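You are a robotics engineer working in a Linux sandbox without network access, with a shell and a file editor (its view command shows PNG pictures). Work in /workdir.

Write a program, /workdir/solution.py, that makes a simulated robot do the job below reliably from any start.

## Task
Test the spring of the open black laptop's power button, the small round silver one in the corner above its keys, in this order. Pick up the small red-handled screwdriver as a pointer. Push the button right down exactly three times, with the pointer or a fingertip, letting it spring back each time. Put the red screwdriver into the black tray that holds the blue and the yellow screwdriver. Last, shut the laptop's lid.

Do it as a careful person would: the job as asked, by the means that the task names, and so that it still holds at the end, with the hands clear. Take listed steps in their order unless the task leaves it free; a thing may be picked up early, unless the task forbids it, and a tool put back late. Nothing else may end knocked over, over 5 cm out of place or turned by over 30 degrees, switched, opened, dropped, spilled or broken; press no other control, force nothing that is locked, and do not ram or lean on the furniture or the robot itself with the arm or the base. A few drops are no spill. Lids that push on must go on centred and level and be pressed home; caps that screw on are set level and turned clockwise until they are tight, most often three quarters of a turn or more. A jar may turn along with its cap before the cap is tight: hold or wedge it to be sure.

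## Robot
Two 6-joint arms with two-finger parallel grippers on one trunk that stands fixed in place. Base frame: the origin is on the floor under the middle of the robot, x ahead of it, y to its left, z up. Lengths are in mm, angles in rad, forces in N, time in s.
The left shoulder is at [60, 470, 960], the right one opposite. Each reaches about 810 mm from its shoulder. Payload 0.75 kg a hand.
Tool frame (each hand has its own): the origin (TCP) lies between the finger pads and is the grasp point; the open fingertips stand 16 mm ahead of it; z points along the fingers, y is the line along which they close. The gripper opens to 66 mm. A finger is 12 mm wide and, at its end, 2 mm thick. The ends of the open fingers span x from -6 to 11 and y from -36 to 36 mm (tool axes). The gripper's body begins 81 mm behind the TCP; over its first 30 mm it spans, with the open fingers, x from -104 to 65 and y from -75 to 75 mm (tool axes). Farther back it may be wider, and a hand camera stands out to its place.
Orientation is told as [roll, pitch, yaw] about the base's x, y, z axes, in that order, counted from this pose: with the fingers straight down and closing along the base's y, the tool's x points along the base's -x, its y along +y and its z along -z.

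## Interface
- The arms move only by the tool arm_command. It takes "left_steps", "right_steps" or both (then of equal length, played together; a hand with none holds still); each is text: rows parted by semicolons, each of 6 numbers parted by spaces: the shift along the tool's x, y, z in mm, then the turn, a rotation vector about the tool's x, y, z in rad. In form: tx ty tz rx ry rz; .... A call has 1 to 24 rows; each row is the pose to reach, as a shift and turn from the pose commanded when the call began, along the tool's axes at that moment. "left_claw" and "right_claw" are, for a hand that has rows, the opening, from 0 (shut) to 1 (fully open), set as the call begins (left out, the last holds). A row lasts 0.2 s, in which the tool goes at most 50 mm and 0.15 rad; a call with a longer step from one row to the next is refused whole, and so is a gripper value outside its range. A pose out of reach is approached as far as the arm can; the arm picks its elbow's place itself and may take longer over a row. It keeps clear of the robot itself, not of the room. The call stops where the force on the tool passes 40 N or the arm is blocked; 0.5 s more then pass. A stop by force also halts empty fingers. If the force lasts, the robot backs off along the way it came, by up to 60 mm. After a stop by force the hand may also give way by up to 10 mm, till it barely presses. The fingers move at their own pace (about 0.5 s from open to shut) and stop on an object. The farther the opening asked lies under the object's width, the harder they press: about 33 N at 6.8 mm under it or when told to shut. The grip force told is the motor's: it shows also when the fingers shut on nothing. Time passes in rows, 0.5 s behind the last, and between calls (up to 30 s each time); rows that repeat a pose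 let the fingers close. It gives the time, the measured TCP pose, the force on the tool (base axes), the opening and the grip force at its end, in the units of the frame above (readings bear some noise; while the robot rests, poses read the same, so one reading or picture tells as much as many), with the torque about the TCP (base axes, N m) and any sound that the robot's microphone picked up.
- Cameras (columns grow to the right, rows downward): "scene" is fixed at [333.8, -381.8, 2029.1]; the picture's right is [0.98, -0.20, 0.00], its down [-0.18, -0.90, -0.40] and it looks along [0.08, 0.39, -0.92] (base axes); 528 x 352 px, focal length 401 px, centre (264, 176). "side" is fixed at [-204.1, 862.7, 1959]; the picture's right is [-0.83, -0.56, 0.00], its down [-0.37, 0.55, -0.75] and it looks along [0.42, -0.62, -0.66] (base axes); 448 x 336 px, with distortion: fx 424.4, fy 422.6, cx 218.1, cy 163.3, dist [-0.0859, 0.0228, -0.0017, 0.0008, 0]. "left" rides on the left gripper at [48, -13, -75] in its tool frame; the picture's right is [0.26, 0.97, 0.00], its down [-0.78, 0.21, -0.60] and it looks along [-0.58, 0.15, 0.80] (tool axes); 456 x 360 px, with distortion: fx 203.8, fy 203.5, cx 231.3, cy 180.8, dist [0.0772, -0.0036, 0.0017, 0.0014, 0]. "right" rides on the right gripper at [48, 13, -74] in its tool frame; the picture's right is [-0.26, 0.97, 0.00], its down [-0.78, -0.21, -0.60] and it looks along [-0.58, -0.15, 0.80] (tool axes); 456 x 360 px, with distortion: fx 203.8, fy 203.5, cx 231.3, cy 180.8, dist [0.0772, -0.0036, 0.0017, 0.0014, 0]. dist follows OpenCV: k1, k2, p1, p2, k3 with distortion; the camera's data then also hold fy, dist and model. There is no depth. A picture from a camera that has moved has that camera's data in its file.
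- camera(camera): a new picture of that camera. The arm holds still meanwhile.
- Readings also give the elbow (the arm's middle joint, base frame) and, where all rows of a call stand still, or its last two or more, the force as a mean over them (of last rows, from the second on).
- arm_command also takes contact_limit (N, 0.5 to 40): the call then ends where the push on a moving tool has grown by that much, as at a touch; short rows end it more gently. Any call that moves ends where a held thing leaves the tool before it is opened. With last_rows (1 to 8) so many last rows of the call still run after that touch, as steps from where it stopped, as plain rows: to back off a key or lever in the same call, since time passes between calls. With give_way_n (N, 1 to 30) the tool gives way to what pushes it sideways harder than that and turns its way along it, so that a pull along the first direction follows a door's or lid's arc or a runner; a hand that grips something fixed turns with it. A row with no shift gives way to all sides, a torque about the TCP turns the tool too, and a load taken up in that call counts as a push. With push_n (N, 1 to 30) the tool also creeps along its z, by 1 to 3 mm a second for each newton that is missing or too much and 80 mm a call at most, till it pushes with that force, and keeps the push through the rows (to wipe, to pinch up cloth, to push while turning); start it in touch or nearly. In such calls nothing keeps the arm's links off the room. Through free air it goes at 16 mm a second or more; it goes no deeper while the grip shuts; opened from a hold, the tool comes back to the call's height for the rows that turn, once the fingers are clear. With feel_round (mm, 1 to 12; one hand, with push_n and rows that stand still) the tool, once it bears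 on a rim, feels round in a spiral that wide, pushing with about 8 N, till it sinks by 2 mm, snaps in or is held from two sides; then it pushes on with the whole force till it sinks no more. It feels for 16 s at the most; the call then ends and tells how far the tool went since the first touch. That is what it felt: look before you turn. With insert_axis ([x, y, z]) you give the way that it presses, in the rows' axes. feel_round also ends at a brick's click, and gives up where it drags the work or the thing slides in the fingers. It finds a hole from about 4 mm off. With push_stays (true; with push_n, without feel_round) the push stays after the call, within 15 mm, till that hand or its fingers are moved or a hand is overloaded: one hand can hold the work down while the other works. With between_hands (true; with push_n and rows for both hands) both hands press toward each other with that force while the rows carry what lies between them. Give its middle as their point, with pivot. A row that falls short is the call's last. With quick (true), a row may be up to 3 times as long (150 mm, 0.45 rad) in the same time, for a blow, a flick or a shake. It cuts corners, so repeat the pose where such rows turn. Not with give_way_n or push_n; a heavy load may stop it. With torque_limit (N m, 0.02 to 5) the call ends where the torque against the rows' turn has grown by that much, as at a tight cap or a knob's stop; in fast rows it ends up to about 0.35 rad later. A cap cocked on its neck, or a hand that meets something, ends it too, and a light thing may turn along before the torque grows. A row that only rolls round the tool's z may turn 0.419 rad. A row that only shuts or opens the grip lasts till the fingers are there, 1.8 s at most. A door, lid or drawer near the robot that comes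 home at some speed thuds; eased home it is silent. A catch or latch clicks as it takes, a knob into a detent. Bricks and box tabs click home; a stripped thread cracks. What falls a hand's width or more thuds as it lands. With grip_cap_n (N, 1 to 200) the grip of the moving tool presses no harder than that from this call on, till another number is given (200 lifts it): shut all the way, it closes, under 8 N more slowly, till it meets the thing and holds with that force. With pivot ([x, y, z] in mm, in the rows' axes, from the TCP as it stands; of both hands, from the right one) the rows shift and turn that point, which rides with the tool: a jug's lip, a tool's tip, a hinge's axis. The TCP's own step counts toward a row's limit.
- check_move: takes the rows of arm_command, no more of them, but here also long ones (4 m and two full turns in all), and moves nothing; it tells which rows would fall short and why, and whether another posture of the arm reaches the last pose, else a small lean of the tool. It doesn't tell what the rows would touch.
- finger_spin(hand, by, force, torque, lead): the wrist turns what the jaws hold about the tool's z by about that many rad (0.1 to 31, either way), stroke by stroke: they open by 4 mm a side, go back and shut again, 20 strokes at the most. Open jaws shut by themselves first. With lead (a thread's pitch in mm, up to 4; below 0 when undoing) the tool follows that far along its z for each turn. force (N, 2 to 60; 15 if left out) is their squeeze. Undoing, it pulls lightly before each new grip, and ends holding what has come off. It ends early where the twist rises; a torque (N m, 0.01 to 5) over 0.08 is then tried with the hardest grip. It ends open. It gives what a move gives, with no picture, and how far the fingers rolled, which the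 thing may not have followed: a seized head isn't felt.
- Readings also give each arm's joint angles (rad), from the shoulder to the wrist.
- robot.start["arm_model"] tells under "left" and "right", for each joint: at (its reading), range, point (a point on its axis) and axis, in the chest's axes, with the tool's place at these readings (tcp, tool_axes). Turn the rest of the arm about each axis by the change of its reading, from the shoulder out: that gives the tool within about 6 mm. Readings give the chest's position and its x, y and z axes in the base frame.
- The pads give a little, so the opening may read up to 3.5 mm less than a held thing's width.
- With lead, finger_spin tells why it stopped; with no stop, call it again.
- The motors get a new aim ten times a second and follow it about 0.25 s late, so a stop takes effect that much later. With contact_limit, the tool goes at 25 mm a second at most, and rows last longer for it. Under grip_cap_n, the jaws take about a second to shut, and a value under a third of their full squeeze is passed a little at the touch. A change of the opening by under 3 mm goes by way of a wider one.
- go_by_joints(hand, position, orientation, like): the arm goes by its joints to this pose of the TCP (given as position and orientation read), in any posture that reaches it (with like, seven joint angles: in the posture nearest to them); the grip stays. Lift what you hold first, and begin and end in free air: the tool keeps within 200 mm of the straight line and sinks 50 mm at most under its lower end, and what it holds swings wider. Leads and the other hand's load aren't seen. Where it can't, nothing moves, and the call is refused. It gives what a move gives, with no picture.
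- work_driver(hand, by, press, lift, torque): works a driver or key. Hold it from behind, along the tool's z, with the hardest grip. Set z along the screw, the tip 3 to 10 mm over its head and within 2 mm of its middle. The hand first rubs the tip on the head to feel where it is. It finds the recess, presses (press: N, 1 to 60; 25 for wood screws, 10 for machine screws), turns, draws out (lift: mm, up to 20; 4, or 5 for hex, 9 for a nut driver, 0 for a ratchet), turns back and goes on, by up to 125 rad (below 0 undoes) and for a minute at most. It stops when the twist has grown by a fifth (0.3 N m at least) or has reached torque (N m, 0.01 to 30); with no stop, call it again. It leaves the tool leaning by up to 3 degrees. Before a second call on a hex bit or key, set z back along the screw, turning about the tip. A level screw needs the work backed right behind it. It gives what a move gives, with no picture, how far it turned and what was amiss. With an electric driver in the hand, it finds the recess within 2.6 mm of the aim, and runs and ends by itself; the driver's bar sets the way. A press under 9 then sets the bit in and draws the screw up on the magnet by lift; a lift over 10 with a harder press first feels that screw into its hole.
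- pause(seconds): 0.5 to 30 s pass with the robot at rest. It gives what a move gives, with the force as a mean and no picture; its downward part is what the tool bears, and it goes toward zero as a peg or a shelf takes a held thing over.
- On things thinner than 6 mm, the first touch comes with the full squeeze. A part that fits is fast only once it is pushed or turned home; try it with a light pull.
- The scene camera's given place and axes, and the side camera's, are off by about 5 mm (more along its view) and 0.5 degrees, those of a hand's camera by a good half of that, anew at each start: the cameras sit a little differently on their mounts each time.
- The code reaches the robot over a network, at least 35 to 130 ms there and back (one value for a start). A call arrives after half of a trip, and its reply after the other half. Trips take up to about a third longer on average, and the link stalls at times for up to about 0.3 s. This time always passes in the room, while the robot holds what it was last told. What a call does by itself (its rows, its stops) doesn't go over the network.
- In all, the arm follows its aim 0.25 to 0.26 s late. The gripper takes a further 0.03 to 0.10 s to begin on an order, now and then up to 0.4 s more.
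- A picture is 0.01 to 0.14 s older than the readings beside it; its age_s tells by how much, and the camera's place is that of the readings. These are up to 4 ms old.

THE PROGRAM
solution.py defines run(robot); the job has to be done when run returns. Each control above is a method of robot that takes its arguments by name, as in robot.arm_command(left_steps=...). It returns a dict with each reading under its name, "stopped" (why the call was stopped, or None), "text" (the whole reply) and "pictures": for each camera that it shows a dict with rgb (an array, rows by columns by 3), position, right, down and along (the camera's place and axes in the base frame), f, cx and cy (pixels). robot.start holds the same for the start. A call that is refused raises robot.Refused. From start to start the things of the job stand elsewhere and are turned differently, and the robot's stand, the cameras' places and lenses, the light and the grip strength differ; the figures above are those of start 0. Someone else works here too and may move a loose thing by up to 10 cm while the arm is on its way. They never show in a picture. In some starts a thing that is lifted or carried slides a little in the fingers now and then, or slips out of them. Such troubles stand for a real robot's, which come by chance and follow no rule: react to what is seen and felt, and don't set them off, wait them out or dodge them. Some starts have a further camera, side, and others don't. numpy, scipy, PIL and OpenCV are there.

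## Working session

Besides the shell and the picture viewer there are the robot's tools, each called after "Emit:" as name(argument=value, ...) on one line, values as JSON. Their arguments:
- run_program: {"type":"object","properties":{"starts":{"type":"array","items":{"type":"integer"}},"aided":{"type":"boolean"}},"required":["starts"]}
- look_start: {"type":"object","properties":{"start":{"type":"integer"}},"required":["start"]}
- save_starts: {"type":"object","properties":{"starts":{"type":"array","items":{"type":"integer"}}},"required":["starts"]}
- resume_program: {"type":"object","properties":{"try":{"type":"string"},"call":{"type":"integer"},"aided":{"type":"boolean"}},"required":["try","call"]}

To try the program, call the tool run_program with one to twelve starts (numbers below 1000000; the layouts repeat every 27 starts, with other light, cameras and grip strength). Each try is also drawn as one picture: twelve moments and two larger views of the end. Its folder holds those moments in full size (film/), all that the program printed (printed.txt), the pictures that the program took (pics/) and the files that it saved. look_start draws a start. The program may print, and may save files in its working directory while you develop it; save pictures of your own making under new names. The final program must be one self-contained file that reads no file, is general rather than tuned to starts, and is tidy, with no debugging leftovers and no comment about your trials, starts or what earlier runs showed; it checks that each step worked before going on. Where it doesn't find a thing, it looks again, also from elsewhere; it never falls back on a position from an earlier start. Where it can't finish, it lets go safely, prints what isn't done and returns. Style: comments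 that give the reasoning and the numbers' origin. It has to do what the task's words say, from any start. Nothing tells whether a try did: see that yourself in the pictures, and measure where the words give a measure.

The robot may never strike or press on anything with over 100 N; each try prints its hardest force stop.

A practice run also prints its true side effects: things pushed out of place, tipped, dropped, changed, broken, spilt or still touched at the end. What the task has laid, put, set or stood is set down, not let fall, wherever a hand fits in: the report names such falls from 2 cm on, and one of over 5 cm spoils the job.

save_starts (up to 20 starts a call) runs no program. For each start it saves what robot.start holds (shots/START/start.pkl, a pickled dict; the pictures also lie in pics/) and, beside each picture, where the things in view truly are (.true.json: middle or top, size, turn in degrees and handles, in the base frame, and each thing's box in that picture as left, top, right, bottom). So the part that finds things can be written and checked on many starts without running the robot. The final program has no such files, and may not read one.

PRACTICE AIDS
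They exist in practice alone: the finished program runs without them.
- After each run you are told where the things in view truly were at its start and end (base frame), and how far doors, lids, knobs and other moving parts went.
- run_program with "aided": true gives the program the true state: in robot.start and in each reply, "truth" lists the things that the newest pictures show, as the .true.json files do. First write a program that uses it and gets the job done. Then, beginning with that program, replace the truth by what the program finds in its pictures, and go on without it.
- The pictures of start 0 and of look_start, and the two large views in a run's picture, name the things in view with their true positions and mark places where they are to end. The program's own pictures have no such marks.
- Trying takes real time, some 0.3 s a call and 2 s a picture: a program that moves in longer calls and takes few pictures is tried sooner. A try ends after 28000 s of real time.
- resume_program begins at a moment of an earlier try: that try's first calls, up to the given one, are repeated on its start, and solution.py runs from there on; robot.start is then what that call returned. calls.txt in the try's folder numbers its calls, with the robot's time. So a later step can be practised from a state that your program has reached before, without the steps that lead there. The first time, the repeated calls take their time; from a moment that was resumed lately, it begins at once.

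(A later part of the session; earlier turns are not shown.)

```bash
cd /workdir && ls && grep -n "step=6\|step=8" src/*.py && cat build.sh && wc -l src/*.py solution.py
```

```text
__pycache__
build.sh
dev
ed.py
ends.py
geo.py
ident.py
lv.py
mkresume.py
mont.py
pics
runs
seq.py
shots
sm.sh
solution.py
src
start0
summ.py
t1.py
t10.py
t11.py
t12.py
t13.py
t14.py
t15.py
t16.py
t17.py
t18.py
t19.py
t2.py
t20.py
t21.py
t22.py
t23.py
t24.py
t25.py
t26.py
t27.py
t28.py
t29.py
t3.py
t30.py
t31.py
t32.py
t33.py
t34.py
t35.py
t36.py
t37.py
t38.py
t39.py
t4.py
t40.py
t41.py
t42.py
t43.py
t44.py
t45.py
t46.py
t47.py
t48.py
t49.py
t5.py
t50.py
t51.py
t52.py
t53.py
t6.py
t60.py
t61.py
t62.py
t63.py
t64.py
t65.py
t66.py
t67.py
t7.py
t8.py
t9.py
tr.py
truth.py
v
vl.py
src/b_arm.py:233:        self.stroke(self.held_up() + self.lever * DEAD_BAND / 2, step=6.0)
src/b_arm.py:235:    def lift(self, height, step=6.0):
src/e_job.py:497:        arm.stroke(arm.held_up() - height - 3.5 / arm.stiffness, step=6)
src/e_job.py:502:                arm.stroke(arm.held_up() - 4 / arm.stiffness, step=6)
src/e_job.py:554:            arm.lift(12, step=60)
#!/bin/bash
cd /workdir
cat src/a_head.py src/b_arm.py src/c_room.py src/d_view.py src/d2_models.py src/e_job.py > /tmp/all.py
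if [ "$1" = final ]; then grep -v '#dev$' /tmp/all.py | cat -s > /tmp/final.py; python - <<'PY'
import re
s=open('/tmp/all.py').read()
s=''.join(l for l in s.splitlines(True) if not l.rstrip().endswith('#dev'))
s=re.sub(r'\n\n\n+(    \S)',r'\n\n\1',s); s=re.sub(r'\n{4,}','\n\n\n',s)
open('/workdir/solution.py','w').write(s.rstrip()+'\n')
PY
else cat /tmp/all.py src/x_dev.py > solution.py; fi
python -m py_compile solution.py && wc -l solution.py
   126 src/a_head.py
   259 src/b_arm.py
    87 src/c_room.py
   211 src/d2_models.py
   226 src/d_view.py
   774 src/e_job.py
    32 src/x_dev.py
    46 src/y_aided.py
    34 src/z_stress.py
  1634 solution.py
  3429 total
```

```bash
cd /workdir && cat src/e_job.py
```

```text
# ----------------------------------------------------------------------------
# The job
# ----------------------------------------------------------------------------
# The grip lies on the black part of the handle: near enough to the cap for a stiff
# pointer, far enough for the hand to clear the deck.
GRIP_STATION = 35.0
# Openings for the 12.6 mm handle: a roomy one, one for tight places, and one that lets it go
# between the other screwdrivers.
WIDE_GAP, NARROW_GAP, RELEASE_GAP = 30.0, 21.0, 18.0
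# The hand camera's place in the tool frame, and the middle of its free view: over the open
# fingers, or past the shut ones and the screwdriver.
CAMERA = np.array([48.0, 13.0, -74.0])
OPEN_SIGHT, HOLDING_SIGHT = unit([-0.33, -0.1, 1.0]), unit([-0.3, 0.28, 1.0])
# How far the screwdriver may have shifted in the fingers (mm and degrees, as in refine):
# it mostly just slides and swings a little.
SHIFTS_IN_HAND = ((2, 0.3, 0.3, 0.01, 3, 0.3), (5, 2, 3, 0.01, 4, 2), (15, 2, 3, 0.01, 20, 2))
PRESSES = 3
# How far the left fingers reach past the lid's edge: at 10 mm they may slip off it, and at
# 70 mm their rail meets it.
OVERLAP = 40.0

# fit: whether the grip will do for the job, or only for fetching the screwdriver.
Grip = namedtuple("Grip", "tool gap fit choice")
# belief: above 1, the thing is taken to be there.
Sighting = namedtuple("Sighting", "frame belief")


class Job:
    def __init__(self, robot):
        self.link = Link(robot)
        self.right, self.left = Arm(self.link, "right"), Arm(self.link, "left")
        self.fixed_cameras = [name for name in ("scene", "side") if name in robot.start["pictures"]]
        # The things' frames as last seen; the screwdriver's is where it last lay.
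        self.laptop = self.tray = self.driver = None
        self.lid_angle, self.overlap = LID_OPEN, OVERLAP
        # How far the hand camera sits from its given place, along the tool's axes.
        self.mount_error = np.zeros(3)
        # The screwdriver's frame in the tool frame, and its place across the tray.
        self.held = self.lane = None
        self.stowed = self.shut = False

    @property
    def presses(self):
        """The button clicks once each time it goes right down; nothing else in the job clicks."""
        return self.link.clicks

    # -- getting about --------------------------------------------------------
    def clearance(self, tool, gap, held=None):
        """The least distance from the hand, and what it holds, to the things round it."""
        points = apply(tool, hand_outline(gap))
        if held is not None:
            points = np.vstack([points, apply(tool @ held, driver_outline())])
        lowest, headroom = points[:, 2].min(), LAMP_Z - points[:, 2].max()
        if self.laptop is None:
            # Till the laptop is found, its lid may stand anywhere.
            return min(headroom, lowest - DECK_Z - LID_LENGTH)
        # The bench may be touched, so it counts as 20 mm farther off than it is.
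        return min(headroom, lowest - BENCH_Z + 20,
                   laptop_distance(points, self.laptop, self.lid_angle),
                   np.inf if self.tray is None else tray_distance(points, self.tray))

    def travel(self, arm, goal, gap=None):
        """Go to a tool pose by the shortest of a few routes that keeps 30 mm off things."""
        held = self.held if arm.holding else None
        width = max(arm.gap, gap or 0)

        def stopovers(tool):
            poses = [shifted(tool, up * UP + back * arm.inward(tool))
                     for up, back in ((40, 0), (90, 0), (40, 100), (110, 100), (180, 160))]
            return [[]] + [[arm.solve(p)] for p in poses if arm.reaches(p)]

        def lacking(route):
            tools = [arm.forward(a + share * (b - a)) for a, b in zip(route, route[1:])
                     for share in np.linspace(0, 1, 4 + int(5 * np.abs(b - a).max()))]
            places = np.array([tool[:3, 3] for tool in tools])
            clear = np.array([self.clearance(tool, width, held) for tool in tools])
            way = np.r_[0, np.cumsum(np.linalg.norm(np.diff(places, axis=0), axis=1))]
            # Near either end no more can be asked than the end itself has.
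            wanted = np.minimum(30, np.minimum(clear[0] + way / 5, clear[-1] + (way[-1] - way) / 5))
            # Should the screwdriver slip, it is to land on the bench, not in front of it.
            astray = 0 if held is None else places[[0, -1], 0].min() - places[:, 0].min()
            return (wanted - clear).max() + astray / 20 + way[-1] / 100 + len(route) / 2

        for _ in range(3):
            route = min(([arm.joints] + first + last + [arm.solve(goal)]
                         for first in stopovers(arm.tool) for last in stopovers(goal)), key=lacking)
            note("travel", arm.side, len(route), lacking(route), goal[:3, 3])  #dev
            if arm.follow([q for a, b in zip(route, route[1:]) for q in arm.sweep(a, b)], gap):
                return
        raise Setback(f"the {arm.side} arm is held up on its way")

    def draw_back(self, arm, distance=60):
        """Take the hand off what it is working on, back along its fingers."""
        arm.lift(8)
        goals = [arm.within_reach(backed(arm.tool, way)) for way in range(distance, 0, -20)]
        arm.move(next((goal for goal in goals if arm.leeway(goal, arm.joints).min() > 0), arm.tool))

    def park(self, arm):
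        """Take the hand to a place ahead of its shoulder, well above all that is on the bench."""
        self.travel(arm, pose(arm.shoulder + (250, 0, 150), FINGERS_DOWN))

    # -- seeing ---------------------------------------------------------------
    def picture(self, camera):
        picture = self.link.call("camera", camera=camera)["pictures"][camera]
        if camera in self.fixed_cameras:
            return View(picture)
        return View(picture, on_hand=True, correction=self.right.tool[:3, :3] @ self.mount_error)

    def check_mount(self):
        """Measure the hand camera's place by the open fingers. False if they don't show clearly."""
        tool, spread = self.right.tool, (5, 4, 6, 0.01, 0.01, 0.01)
        seen, score = refine(self.picture("right"), fingers_model, tool, spread, (8, 4, 2, 1))
        note("mount", score, apply(inverse(seen), tool[:3, 3]))  #dev
        if score > 0.45:
            self.mount_error += apply(inverse(seen), tool[:3, 3])
        return score > 0.45

    def overviews(self):
        """New pictures from the fixed cameras, without the arms."""
        views = [self.picture(camera) for camera in self.fixed_cameras]
        for view, arm in itertools.product(views, (self.left, self.right)):
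            view.hide_arm(arm)
        return views

    def look(self):
        """A new picture from the right hand, without the fingers and what they hold."""
        arm, view = self.right, self.picture("right")
        if arm.holding:
            self.see_held(view)
            view.hide_driver(arm.tool @ self.held)
        view.hide_fingers(arm.tool, arm.gap)
        return view

    def see_held(self, view, shifts=SHIFTS_IN_HAND):
        """Measure how the screwdriver lies in the fingers.

        Its distance from the camera shows only faintly, above all in shadow, so a large
        shift is believed only if it fits clearly better than a small one.
        """
        tool, pivot = self.right.tool, apply(inverse(self.held), (0, 0, 5))
        fits = [refine(view, held_model, tool @ self.held, shift, pivot=pivot) for shift in shifts]
        frame, score = fits[np.argmax([fit[1] - 0.04 * rank for rank, fit in enumerate(fits)])]
        keep("held", held=self.held, tool=tool, gap=self.right.gap, found=frame, score=score)  #dev
        note("   held", score, apply(inverse(tool), frame[:3, 3]), 57.3 * (inverse(tool) @ frame)[1:3, 0], np.round([100 * f[1] for f in fits]))  #dev
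        if score < 0.28:
            raise Setback("the red screwdriver does not lie in the fingers as it should")
        self.held = inverse(tool) @ frame

    def look_at(self, point, distances=(330, 390, 460, 560)):
        """A picture of a point from the right hand, from the first distance that has room."""
        arm = self.right
        gap, held = (None, self.held) if arm.holding else (FULL_GAP, None)
        way = HOLDING_SIGHT if arm.holding else OPEN_SIGHT
        bearing = np.arctan2(point[1] - arm.shoulder[1], point[0] - arm.shoulder[0])
        for distance, dip, veer in itertools.product(distances, (75, 60, 45), (0, -25, 25)):
            axes = pointer_axes(bearing + np.radians(veer), np.radians(dip), 0)
            tool = pose(point - axes @ (CAMERA + distance * way), axes)
            if arm.reaches(tool) and self.clearance(tool, gap or arm.gap, held) > 45:
                note("look_at", point, distance, dip, veer)  #dev
                self.travel(arm, tool, gap)
                break
        return self.look()

    def sight(self, thing, views, earlier=None):
        """A thing's likeliest place in these pictures: near an earlier sighting, or anywhere."""
        # Someone may have moved it by 100 mm since an earlier sighting.
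        guess, reach = (earlier.frame, 150) if earlier else (pose(WORK_MIDDLE - thing.middle), 550)
        fits = [search(view, thing, guess, reach) for view in views]
        frame, score = max(fits, key=lambda fit: fit[1])
        frame, belief = standing(frame, thing.height), score / thing.enough
        # Two fits that agree bear each other out, though either falls a little short alone.
        apart = np.linalg.norm((apply(frame, thing.middle) - apply(guess, thing.middle))[:2])
        if earlier and apart < 60 and abs(np.sin(heading(frame) - heading(guess))) < 0.2:
            belief += max(0, min(earlier.belief, 1) - 0.8)
        note("sight", thing.name, score, belief, "hand" if views[0].on_hand else "fixed", frame[:3, 3], 57.3 * heading(frame))  #dev
        keep("find", thing=thing.name, found=frame, score=score)  #dev
        return Sighting(frame, belief)

    def find(self, thing, last_seen=None):
        """Where a thing is. Failing the fixed cameras, the right hand looks round for it."""
        def closer(hint):
            return self.sight(thing, [self.look_at(apply(hint.frame, thing.middle))], hint)

        def outlooks():
            for point in LOOKOUTS:
                # The fixed cameras are asked each time, for the arm may have been in their way.
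                yield self.overviews()
                yield [self.look_at(np.array(point), distances=(460, 380, 560))]

        def sightings():
            if last_seen is not None:
                yield self.sight(thing, self.overviews(), Sighting(last_seen, 1))
                yield closer(Sighting(last_seen, 1))
            for views in outlooks():
                likeliest = self.sight(thing, views)
                yield likeliest
                if likeliest.belief > 0.7:
                    yield closer(likeliest)

        for sighting in sightings():
            if sighting.belief > 1:
                return sighting.frame
        raise Trouble(f"{thing.name} is nowhere to be seen")

    def locate(self, view, thing, guess, spread, may_have_moved=True):
        """A thing's frame as the right hand sees it close by, or None if it isn't there.

        The hand is turned by some degrees against its reading, so the frame seems turned
        about the hand by as much. Its pose relative to the fingers is right all the same.
        """
        pivot = apply(inverse(guess), self.right.tool[:3, 3])

        def fit(spread, twist, grains):
            spreads = (spread, spread, 5, 3, 3, twist)
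            return refine(view, thing.detail, guess, spreads, grains, pivot, thing.pardon)

        frame, score = fit(spread, 3, (4, 2, 1))
        if may_have_moved:
            # A shift along an edge hardly spoils the fit, so a wide one is tried in any case.
            moved = fit(35, 6, (12, 6, 3, 1))
            moved = rivalled(view, thing.detail, moved, thing.repeats, thing.pardon)
            if moved[1] > score + 0.02:
                note("   wide fit", score, moved[1])  #dev
                frame, score = moved
        keep("locate", thing=thing.name, guess=guess, found=frame, score=score, spread=spread, tool=self.right.tool, gap=self.right.gap, held=self.held if self.right.holding else None)  #dev
        note("   locate", thing.name, score, frame[:3, 3], 57.3 * Rotation.from_matrix(frame[:3, :3]).as_rotvec())  #dev
        return frame if score > thing.plain else None

    def home_in(self, stages, plan, see):
        """Approach by stages, looking anew at each: the hand's errors shrink with the distance.

        stages: (distance, tolerance) in mm. plan(distance) gives a stage's tool pose and
        opening. see(view, distance) updates what the plan rests on, and is False if the
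        thing is gone. Returns whether the hand has arrived.
        """
        arm = self.right

        def off(goal):
            # Measured at both ends of the handle; the height matters least.
            ends = [(35, 0, 0), (-40, 0, 0)]
            errors = (apply(goal, ends) - apply(arm.tool, ends)) * (1, 1, 0.4)
            return np.linalg.norm(errors, axis=1).max()

        for distance, tolerance in stages:
            goal, gap = plan(distance)
            for _ in range(6):
                goal = arm.within_reach(goal)
                if off(goal) > 80 or np.abs(arm.solve(goal) - arm.joints).max() > 0.5:
                    self.travel(arm, goal, gap)
                elif (off(goal) > tolerance or goal[2, 3] < arm.tool[2, 3] - 10
                      or gap and abs(gap - arm.gap) > 2):
                    arm.move(goal, step=10, gap=gap)
                note("homing", distance, state(arm, goal))  #dev
                if not see(self.look(), distance):
                    return False
                goal, gap = plan(distance)
                note("   off", off(arm.within_reach(goal)))  #dev
                if off(arm.within_reach(goal)) <= tolerance:
                    break
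                # Close to things, the hand makes no wide move.
                if distance < 80 and off(goal) > 35:
                    return False
            else:
                return False
        return True

    # -- picking up and laying down -------------------------------------------
    def plan_grip(self, present=None):
        """The best grip on the screwdriver where it lies.

        A grip for the job stands nearly upright on the level handle. Where that cannot be
        had, any slanted grip serves to fetch the screwdriver to a better place.
        The screwdriver seems to shift a little with each posture; so that the hand does not
        waver at the edge of its reach, the `present` grip is favoured.
        """
        arm, plans, slope = self.right, [], lean(self.driver)
        hopeful = not slope and (present is None or present.fit)
        upright = itertools.product([GRIP_STATION], (0, 5, -5, 10), (0, 6, -6, 12, -12),
< truncated lines 281-471 >
...0, 10 - room) + 0.7 * max(0, 13 - room) + 0.25 * aslant - 0.15 * dip
                    + np.maximum(0, (0.4, 0.15, 0.3) - leeway) @ (15, 20, 15)
                    + loyalty * np.abs(joints - arm.joints).max())
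            plans.append((cost, axes))
            plans[-1] += ((azimuth, dip, roll, room),)  #dev
        if not plans:
            raise Trouble("the button is out of reach")
        note("pointer", min(plans, key=lambda plan: plan[0])[2])  #dev
        return min(plans, key=lambda plan: plan[0])[1]

    def pointer_room(self, tool, laptop):
        """The clearance of all but the screwdriver's cap."""
        hand = apply(tool, hand_outline(self.right.gap))
        shaft = apply(tool @ self.held, driver_outline(25))
        return min(laptop_distance(hand, laptop), tray_distance(hand, self.tray),
                   laptop_distance(shaft, laptop) - 5)

    def press(self, height):
        """One stroke on the button from `height` mm above it. Whether it clicked.

        The button gives way at about 1 N, and from 3 N on the screwdriver begins to swing in
        the fingers. The button may click twice if the cap bounces, as it does from 40 mm/s on,
        or if the stroke ends near 1 N. So the stroke keeps under 30 mm/s and runs on without a
        halt to 3.5 N, of which friction takes up to 1.5.
        """
        arm, before = self.right, self.presses
        arm.stroke(arm.held_up() - height - 3.5 / arm.stiffness, step=6)
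        note("   stroke", arm.tool[:3, 3], arm.held_up() * arm.stiffness, self.link.clicks)  #dev
        for _ in range(2):
            # No click and little push: the button lies lower than it seemed to.
            if self.presses == before and arm.held_up() * arm.stiffness < 2.2:
                arm.stroke(arm.held_up() - 4 / arm.stiffness, step=6)
                note("   stroke", arm.tool[:3, 3], arm.held_up() * arm.stiffness, self.link.clicks)  #dev
        return self.presses > before

    def work_button(self, first_look):
        """Bring the cap over the button and press till the count is full or sight of it is lost."""
        arm, seen = self.right, self.laptop
        axes = self.plan_pointer(seen, first_look)
        # The cap aims a little short of the button's middle, away from the lid.
        aim = np.array([-0.5, -0.7])

        def plan(distance):
            # Right over the button the hand only shifts, it no longer turns.
            attitude = seen[:3, :3] @ axes if distance else arm.tool[:3, :3]
            # From 10 mm up, the button shows midway between the cap and the picture's edge.
            target = apply(seen, (*aim, BUTTON_TOP + 10))
            return standing_off(pointing(attitude, self.held, target), distance), None

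        def see(view, distance):
            nonlocal seen
            laptop = self.locate(view, LAPTOP, seen, 3 + 0.08 * distance)
            if laptop is not None:
                seen, self.laptop = laptop, levelled(laptop)
                note("   cap", cap(arm.tool))  #dev
            return laptop is not None

        def cap(tool):
            return apply(inverse(seen), cap_lowest(tool @ self.held))

        def landing():
            """Where the cap rests on the deck, by its bearing: its distance is less sure."""
            eye, point = apply(inverse(seen) @ arm.tool, CAMERA + self.mount_error), cap(arm.tool)
            return eye + (point - eye) * (eye[2] - BUTTON_TOP / 2) / (eye[2] - point[2])

        if not self.home_in([(first_look, 30)], plan, see):
            return
        axes = self.plan_pointer(seen, 90, loyalty=3.0)
        # The last tolerance is well within the button's radius of 6 mm.
        stages = [(90, 15), (50, 9), (20, 5), (0, 2.5)]
        for _ in range(PRESSES + 2):
            if self.presses >= PRESSES or not self.home_in(stages, plan, see):
                return
            stages, above = stages[-1:], arm.tool
            height = cap(above)[2] - BUTTON_TOP
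            if self.pointer_room(shifted(above, -height * UP), seen) < 2:
                raise Setback("the pointer has no room beside the lid")
            # After a miss, the next stroke allows for how far the cap has strayed on its way down.
            if not self.press(height) and see(self.look(), 0):
                aim = np.clip(cap(above) - landing(), -7, 7)[:2]
                note("missed", landing(), aim)  #dev
            note("pressed", self.link.clicks, cap(arm.tool))  #dev
            # Right off the button, so that it springs back; and briskly, so that it cannot chatter.
            arm.lift(12, step=60)
            note("lifted", self.link.clicks, cap(arm.tool))  #dev

    def test_button(self):
        """Press till the count is full; each new approach takes its first look from elsewhere."""
        for first_look in (140, 170, 120, 150):
            self.laptop = self.find(LAPTOP, self.laptop)
            self.work_button(first_look)
            self.draw_back(self.right, 100)
            if self.presses >= PRESSES:
                return
        raise Trouble("the button does not click")

    # -- the tray -------------------------------------------------------------
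    def inspect_tray(self, nearest=330):
        """A picture of the whole tray from the empty right hand, and the tray's frame in it."""
        for _ in range(3):
            view = self.look_at(apply(self.tray, TRAY.middle), np.add(nearest, (0, 60, 130, 230)))
            tray, score = search(view, TRAY, self.tray)
            note("inspect", score, tray[:3, 3])  #dev
            # Where the tray is known to stand, a poorer fit will do.
            if score > 0.8 * TRAY.enough:
                # The coarse search may take the tray's soft shadow for a wall; a fine fit does not.
                tray = standing(tray, BENCH_Z)
                tray, _ = refine(view, TRAY.detail, tray, (10, 10, 6, 3, 3, 2), (2, 1))
                keep("inspect", found=tray, score=_)  #dev
                note("   fine", _, tray[:3, 3])  #dev
                self.tray = standing(tray, BENCH_Z)
                return view, tray
            self.tray = self.find(TRAY, self.tray)
        raise Trouble("the hand's camera does not show the tray")

    def see_tray(self, view, distance):
        """Renew the tray's frame from a picture taken on the way in. False if it isn't there."""
        # With the fingers in it, too little of the tray shows for a wide fit.
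        tray = self.locate(view, TRAY, self.tray, 4 + 0.08 * distance, may_have_moved=distance > 30)
        if tray is not None:
            self.tray = levelled(tray, (0, 0, TRAY_HEIGHT / 2))
        return tray is not None

    def inside(self, driver, tray):
        """Whether a screwdriver lies between a tray's walls, with neither end up on the rim."""
        ends = apply(inverse(tray) @ driver, driver_outline()[[0, -1]])
        note("inside", ends[0], ends[1])  #dev
        return np.all(np.abs(ends[:, :2]) < TRAY_HALF + 3) and np.all(ends[:, 2] < TRAY_HEIGHT - 4)

    def stow(self):
        """Lay the screwdriver into the tray's free lane. Whether it is then seen to lie there."""
        arm = self.right

        def plan(height):
            place = self.tray @ pose((0, self.lane, TRAY_FLOOR + DRIVER_RADIUS))
            return shifted(self.plan_laying(place), height * UP), None

        for _ in range(4):
            # At 55 mm the screwdriver is still above the rim; it has 12 mm to spare at each end.
            if self.home_in(((100, 20), (55, 5), (20, 4)), plan, self.see_tray):
                self.lower(plan(0)[0])
                self.see_tray(self.look(), 0)
                if self.inside(arm.tool @ self.held, self.tray):
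                    break
            self.draw_back(arm)
            self.tray = self.find(TRAY, self.tray)
        else:
            raise Trouble("the red screwdriver does not go into the tray")
        self.driver = levelled(arm.tool @ self.held, DRIVER.middle)
        in_tray = inverse(self.tray) @ self.driver
        self.let_go(RELEASE_GAP)
        # One doubtful picture is no reason to pick it up again; a nearer one decides.
        for distance in (330, 250):
            view, tray = self.inspect_tray(distance)
            driver, score = refine(view, DRIVER.detail, tray @ in_tray, (8, 12, 2, 0.01, 1, 5),
                                   pivot=DRIVER.middle)
            note("stowed", score)  #dev
            keep("stowed", found=driver, score=score, tray=tray)  #dev
            if score > DRIVER.plain and self.inside(driver, tray):
                return True
        return False

    # -- the lid --------------------------------------------------------------
    def hook(self, angle):
        """The left hand's pose for pushing the lid at this angle (degrees) by its left edge.

        The laptop is light and may overhang the bench. So the fingers pull near the lid's
        top, where it takes the least force, and end between the hinge and the laptop's
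        middle, where pressing cannot tip it.
        """
        radius = np.interp(angle, (10, 55), (80, 185))
        dip = np.radians(np.interp(angle, (10, 80), (50, 25)))
        lid = lid_frame(self.laptop, np.radians(angle))
        tip = apply(lid, (-radius, DECK_Y[1] - self.overlap, LID_BACK + 4))
        return backed(pose(tip, self.laptop[:3, :3] @ pointer_axes(-np.pi / 2, dip, 0)), FINGERTIP)

    def see_keys(self):
        """Whether the fixed cameras show the laptop's keys. If so, its frame is renewed."""
        laptop, belief = self.sight(LAPTOP, self.overviews(), Sighting(self.laptop, 1))
        if belief <= 1:
            return False
        # These cameras tell its heading better than the hand did, but its place only to 25 mm.
        if np.linalg.norm((laptop - self.laptop)[:2, 3]) < 28:
            laptop[:2, 3] = self.laptop[:2, 3]
        self.laptop, self.lid_angle = laptop, LID_OPEN
        return True

    def shut_lid(self):
        """Push the lid down from behind. Whether it then feels and looks shut."""
        arm = self.left
        for _ in range(3):
            behind = self.hook(104)
            self.travel(arm, shifted(behind, 90 * self.laptop[:3, 1]), gap=0)
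            # Someone may have moved the laptop meanwhile.
            if not self.see_keys() or np.linalg.norm((self.hook(104) - behind)[:3, 3]) < 25:
                break
        arm.move(self.hook(104))
        note("behind", state(arm, self.hook(104)))  #dev
        # In free air the hand ends within 3 mm sideways.
        if np.linalg.norm((arm.tool - self.hook(104))[:2, 3]) > 7:
            self.overlap = OVERLAP - 20
            raise Setback("the left hand meets the lid too soon")
        # The last degrees go slowly, to ease the lid home.
        angles = np.r_[np.arange(103, 16, -1.0), np.arange(16, -9, -0.35)]
        arm.follow([arm.solve(self.hook(angle)) for angle in angles], touching=True)
        # The lid is shut if it bears a firm push (13 mm of lag, about 8 N) at the right height.
        # That height reads up to 12 mm off; on the bench the fingers would end 25 mm too low.
        bears = arm.touch_down(25, firm=13, step=3)
        note("closed", bears, state(arm, self.hook(0)))  #dev
        down = bears and -14 < arm.tool[2, 3] - self.hook(0)[2, 3] < 18
        self.draw_back(arm, 120)
        self.lid_angle = 0 if down else LID_OPEN
        self.park(arm)
        if self.see_keys():
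            # The fingers have passed the lid by.
            self.overlap = min(self.overlap + 20, OVERLAP + 20)
            return False
        self.shut = down
        return down

    # -- all of it ------------------------------------------------------------
    def persist(self, arm, step, tries, complaint):
        """Repeat a step till it succeeds, drawing its hand back after any setback."""
        for _ in range(tries):
            try:
                if step():
                    return
            except Setback as setback:
                note("SETBACK", setback, arm.holding, arm.tool[:3, 3])  #dev
                complaint = str(setback)
                print("Setback:", complaint)
                self.draw_back(arm)
        raise Trouble(complaint)

    def survey(self):
        """Find all three things, and a free lane in the tray while the hand's view is free."""
        measured = self.check_mount()
        self.laptop = self.find(LAPTOP, self.laptop)
        self.tray = self.find(TRAY, self.tray)
        self.driver = self.find(DRIVER, self.driver)
        self.lane = free_lane(*self.inspect_tray())
        if not measured:
            self.check_mount()
        return True

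    def use_driver(self):
        """From a fresh grip on the screwdriver, do whatever is left to do with it."""
        if self.right.holding:
            self.put_back()
        self.pick_up()
        if self.presses < PRESSES:
            self.test_button()
        self.stowed = self.stow()
        return self.stowed

    def make_way(self):
        """Find the laptop once more, and take the right hand out of its lid's way."""
        self.park(self.right)
        if not self.see_keys():
            self.laptop = self.find(LAPTOP, self.laptop)
            self.park(self.right)
        return True

    def run(self):
        self.persist(self.right, self.survey, 3, "the bench cannot be surveyed")
        # The screwdriver may slip several times running, and each slip uses up a try.
        self.persist(self.right, self.use_driver, 12, "the red screwdriver does not stay put")
        self.persist(self.right, self.make_way, 3, "the right hand cannot make way")
        self.persist(self.left, self.shut_lid, 3, "the lid does not shut")

    def withdraw(self, refused):
        """Lay down what is held and take both hands away, as far as that can be done."""
        mishaps = contextlib.suppress(Trouble, refused)
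        for arm in (self.right, self.left):
            with mishaps:
                self.draw_back(arm)
            with mishaps:
                if arm.holding:
                    self.put_back()
            with mishaps:
                self.park(arm)

    def report(self):
        undone = [what for what, done in (
            (f"{PRESSES} presses of the button ({self.presses} heard)", self.presses == PRESSES),
            ("the red screwdriver into the tray", self.stowed),
            ("shutting the lid", self.shut)) if not done]
        print("Not done: " + "; ".join(undone) if undone else "All done.")


def run(robot):
    """Do the job; if it cannot be finished, let go safely and say what is left."""
    robot = Spy(robot)  #dev
    job = Job(robot)
    robot.job = job  #dev
    try:
        job.run()
    except (Trouble, robot.Refused) as trouble:
        print("Stopped:", trouble)
        job.withdraw(robot.Refused)
    except Exception:  #dev
        traceback.print_exc(file=__import__("sys").stdout)  #dev
    job.report()
    pickle.dump(LOG, open("log.pkl", "wb"))  #dev
```

```bash
cd /workdir && cat src/b_arm.py
```

```text
# ----------------------------------------------------------------------------
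# The arms
# ----------------------------------------------------------------------------
# From the robot's description: the tool's axes at zero orientation, how far the fingertips
# stand ahead of the TCP, and the full opening.
FINGERS_DOWN = np.diag([-1.0, 1.0, -1.0])
FINGERTIP = 16.0
FULL_GAP = 66.0

# Links as robot.start["arm_model"] gives them. Joints: waist, shoulder, elbow, forearm
# roll, wrist pitch, hand roll.
UPPER_ARM = np.array([60.0, 0.0, 300.0])
FOREARM, HAND = 300.0, 199.7
WRIST_TO_TOOL = turn(y=-np.pi / 2) @ FINGERS_DOWN
# Shoulder to wrist is 606 mm at full stretch; near that the force readings blow up.
REACH = 583.0
# The joints' ranges less a margin; the wrist pitch also keeps off its singularity at 0.
JOINT_LOW = np.array([-2.9, -1.7, 0.1, -2.8, 0.28, -2.98])
JOINT_HIGH = np.array([2.9, 1.17, 3.0, 2.8, 2.1, 2.98])
# Friction: how far a joint's aim must lead it to move it down or up its range (rad),
# measured by stepping each joint to and fro. The shoulder's 0.038 is 2 cm at the tool.
LEAD_FALLING = np.array([-0.003, -0.038, -0.001, 0.001, -0.006, -0.006])
LEAD_RISING = np.array([0.002, 0.000, 0.014, 0.009, 0.004, 0.004])
DEAD_BAND = LEAD_RISING[1] - LEAD_FALLING[1]
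# N mm/rad: how the force reading grows with the shoulder's lead.
SHOULDER_STIFFNESS = 110e3


def eased(count):
    """Shares of a way, in `count` steps that set off and end gently."""
    return 0.5 - 0.5 * np.cos(np.linspace(0, np.pi, count + 1)[1:])


class Arm:
    """One arm, steered joint by joint so that each joint's friction is allowed for."""

    def __init__(self, link, side):
        self.link, self.side = link, side
        model = link.reading["arm_model"][side]
        self.shoulder = np.add(link.reading["chest position"], model["point"][1])
        # The left arm counts its three roll joints the other way round.
        mirror = np.sign(model["axis"][0][2])
        self.signs = np.array([mirror, 1, 1, mirror, 1, mirror])
        self.aim = self.joints
        self.bias = np.zeros(6)
        self.holding = False

    @property
    def tool(self):
        reading = self.link.reading
        axes = Rotation.from_euler("xyz", reading[self.side + "_orientation"]).as_matrix()
        return pose(reading[self.side + "_position"], axes @ FINGERS_DOWN)

    @property
    def joints(self):
        return np.delete(self.link.reading[self.side + "_joint angles"], 2) * self.signs

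    @property
    def gap(self):
        return self.link.reading[self.side + "_finger_gap"]

    def forward(self, q):
        """The tool pose at these joint angles."""
        axes = turn(z=q[0]) @ turn(y=q[1])
        elbow = self.shoulder + axes @ UPPER_ARM
        axes = axes @ turn(y=q[2] - np.pi / 2)
        wrist = elbow + FOREARM * axes[:, 0]
        axes = axes @ turn(x=q[3]) @ turn(y=q[4]) @ turn(x=q[5]) @ WRIST_TO_TOOL
        return pose(wrist + HAND * axes[:, 2], axes)

    def stretch(self, tool):
        """The distance from the shoulder to the wrist at a tool pose."""
        return np.linalg.norm(tool[:3, 3] - HAND * tool[:3, 2] - self.shoulder)

    def solve(self, tool, near=None):
        """Joint angles for a tool pose, elbow up; a pose too far off is drawn in."""
        wrist = tool[:3, 3] - HAND * tool[:3, 2] - self.shoulder
        span = min(np.linalg.norm(wrist), REACH + 12)
        upper = np.linalg.norm(UPPER_ARM)
        rise = np.arctan2(wrist[2], np.hypot(wrist[0], wrist[1]))
        at_shoulder = np.arccos((upper**2 + span**2 - FOREARM**2) / (2 * upper * span))
        at_wrist = np.arccos((FOREARM**2 + span**2 - upper**2) / (2 * FOREARM * span))
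        waist, dip = np.arctan2(wrist[1], wrist[0]), at_wrist - rise
        shoulder = np.arctan2(UPPER_ARM[2], UPPER_ARM[0]) - rise - at_shoulder
        rest = (turn(z=waist) @ turn(y=dip)).T @ tool[:3, :3] @ WRIST_TO_TOOL.T
        q = np.array([waist, shoulder, dip + np.pi / 2 - shoulder,
                      np.arctan2(rest[1, 0], -rest[2, 0]),
                      np.arccos(np.clip(rest[0, 0], -1, 1)),
                      np.arctan2(rest[0, 1], rest[0, 2])])
        return q if near is None else near + wrap(q - near)

    def leeway(self, tool, near=None):
        """How far (rad) each joint is from the end of its range at a tool pose."""
        q = self.solve(tool, near)
        return np.minimum(q - JOINT_LOW, JOINT_HIGH - q)

    def reaches(self, tool, near=None):
        return self.stretch(tool) <= REACH and self.leeway(tool, near).min() > 0

    def within_reach(self, tool):
        """The pose itself, or the nearest one toward the shoulder that the arm reaches."""
        return shifted(tool, 1.2 * max(0, self.stretch(tool) - REACH) * self.inward(tool))

    def inward(self, tool):
        return unit((self.shoulder - tool[:3, 3]) * (1, 1, 0))

    def line(self, goal, step):
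        """Joint angles that take the tool straight to a near goal, at about `step` mm a row."""
        start, end = self.joints, self.solve(goal, self.joints)
        origin = self.forward(start)[:3, 3]
        count = max(np.linalg.norm(goal[:3, 3] - origin) / step, np.abs(end - start).max() / 0.08)
        path = []
        for share in eased(int(count) + 2):
            between = start + share * (end - start)
            place = origin + share * (goal[:3, 3] - origin)
            path.append(self.solve(pose(place, self.forward(between)[:3, :3]), between))
        return path

    def sweep(self, start, end, step=25.0):
        """Joint angles that go evenly from start to end: no limit or singularity lies between."""
        distance = np.linalg.norm(self.forward(end)[:3, 3] - self.forward(start)[:3, 3])
        count = max(distance / step, np.abs(end - start).max() / 0.09)
        return [start + share * (end - start) for share in eased(int(count) + 2)]

    def move(self, goal, step=15.0, gap=None):
        """Go straight to a near tool pose through free air."""
        for _ in range(3):
            if self.follow(self.line(goal, step), gap):
                return
        raise Setback(f"the {self.side} arm is held up on its way")

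    def follow(self, path, gap=None, touching=False):
        """Lead the joints along a path. False if the robot stopped on the way."""
        start = previous = self.joints
        lead, aims = self.aim - start, []
        for q in path:
            # The lead changes sides within a few mrad of a reversal; a joint that is to
            # stay put keeps the lead it has.
            lead = np.clip(lead + 10 * (q - previous),
                           LEAD_FALLING + self.bias, LEAD_RISING + self.bias)
            aims.append(q + lead)
            previous = q
        arrived = self.send(aims, gap)
        if arrived and not touching:
            # What is left over after a free move is sag, which the next move makes up for.
            moved = np.abs(path[-1] - start) > 0.004
            self.bias = np.clip(self.bias + 0.4 * moved * (path[-1] - self.joints), -0.03, 0.03)
        return arrived

    def send(self, aims, gap=None):
        """Give the motors these aims, cut into rows and calls that the robot accepts."""
        # The robot takes 50 mm and 0.15 rad a row and 24 rows a call; these keep a margin.
        rows, previous = [], self.aim
        for q in aims:
            a, b = self.forward(previous), self.forward(q)
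            way = np.linalg.norm(b[:3, 3] - a[:3, 3])
            parts = int(max(way / 40, angle_between(a, b) / 0.11)) + 1
            rows += [previous + (q - previous) * k / parts for k in range(1, parts + 1)]
            previous = q
        rows.append(previous)
        for first in range(0, len(rows), 20):
            batch = rows[first:first + 20]
            origin = inverse(self.forward(self.aim))
            steps = [origin @ self.forward(q) for q in batch]
            steps = [np.r_[s[:3, 3], Rotation.from_matrix(s[:3, :3]).as_rotvec()] for s in steps]
            text = "; ".join(" ".join(f"{value:.5f}" for value in step) for step in steps)
            order = {self.side + "_steps": text}
            if gap is not None and first == 0:
                order[self.side + "_claw"] = gap / FULL_GAP
            reply = self.link.call("arm_command", **order)
            cut_short = bool(reply["stopped"]) or "out of reach" in reply["text"]
            # After a stop the robot takes up the pose that it has got to as its command.
            self.aim = self.joints if cut_short else batch[-1]
            self.check_grip()
            if cut_short:
                return False
        return True

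    def check_grip(self):
        # The handle reads 12 mm; on the shaft or on nothing the fingers shut further.
        if self.holding and self.gap < 8:
            self.holding = False
            raise Setback("the red screwdriver has slipped out of the fingers")

    def set_gap(self, gap):
        # A stop by force halts the fingers, but it also takes the push off them.
        for _ in range(3):
            if self.send([self.aim] * 3, gap):
                return

    @property
    def lever(self):
        return np.linalg.norm((self.tool[:3, 3] - self.shoulder)[:2])

    @property
    def stiffness(self):
        """The push (N) for each mm that a stroke's aim lies beyond what the tool touches."""
        return SHOULDER_STIFFNESS / self.lever**2

    def stroke(self, rise, step=3.0):
        """Move the aim up (or down, below 0) by the shoulder alone.

        The bench is about level with the shoulder, so this stroke is all but vertical, and
        it is soft: 0.2 to 0.5 N a millimetre.
        """
        count = int(abs(rise) / step) + 1
        change = np.array([0, -rise / self.lever, 0, 0, 0, 0])
        return self.send([self.aim + change * k / count for k in range(1, count + 1)])

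    def held_up(self):
        """How far (mm) the tool stays above where a free downward stroke would have left it."""
        free = self.joints
        free[1] = self.aim[1] - self.bias[1] - LEAD_RISING[1]
        return self.tool[2, 3] - self.forward(free)[2, 3]

    def touch_down(self, limit, firm=4.5, step=4.0):
        """Lower the tool until it is held up by `firm` mm. False if it meets nothing.

        The joints' lag tells a touch of 1 to 2 N, which the force reading's friction hides.
        """
        floor = self.tool[2, 3] - limit
        while self.held_up() < firm:
            # After a lift the aim first has to cross the shoulder's dead band.
            slack = min(self.held_up() + 4, 0)
            if self.tool[2, 3] < floor or not self.stroke(slack - step, step=2.0):
                return False
            note("   stroke", self.tool[2, 3], self.held_up(), self.link.clicks, self.link.reading[self.side + "_force"])  #dev
        return True

    def ease(self):
        """Take the push off what the tool touches; the shoulder's friction keeps it there."""
        self.stroke(self.held_up() + self.lever * DEAD_BAND / 2, step=6.0)

    def lift(self, height, step=6.0):
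        """Take the tool straight up off what it touches, without the dip of an ordinary move."""
        goal = self.tool[2, 3] + height
        slack = self.held_up() + self.lever * DEAD_BAND
        self.stroke(height + max(slack, 0), step)
        for _ in range(3):
            if self.tool[2, 3] < goal - 4:
                self.stroke(goal - self.tool[2, 3] + 1)


class Link:
    """The robot, its latest readings and the clicks that it has heard."""

    def __init__(self, robot):
        self.robot, self.reading = robot, dict(robot.start)
        self.clicks = 0

    def call(self, control, **order):
        reply = getattr(self.robot, control)(**order)
        self.reading.update(reply)
        for line in reply["text"].splitlines():
            if line.startswith("heard"):
                self.clicks += line.count("click")
        return reply
```

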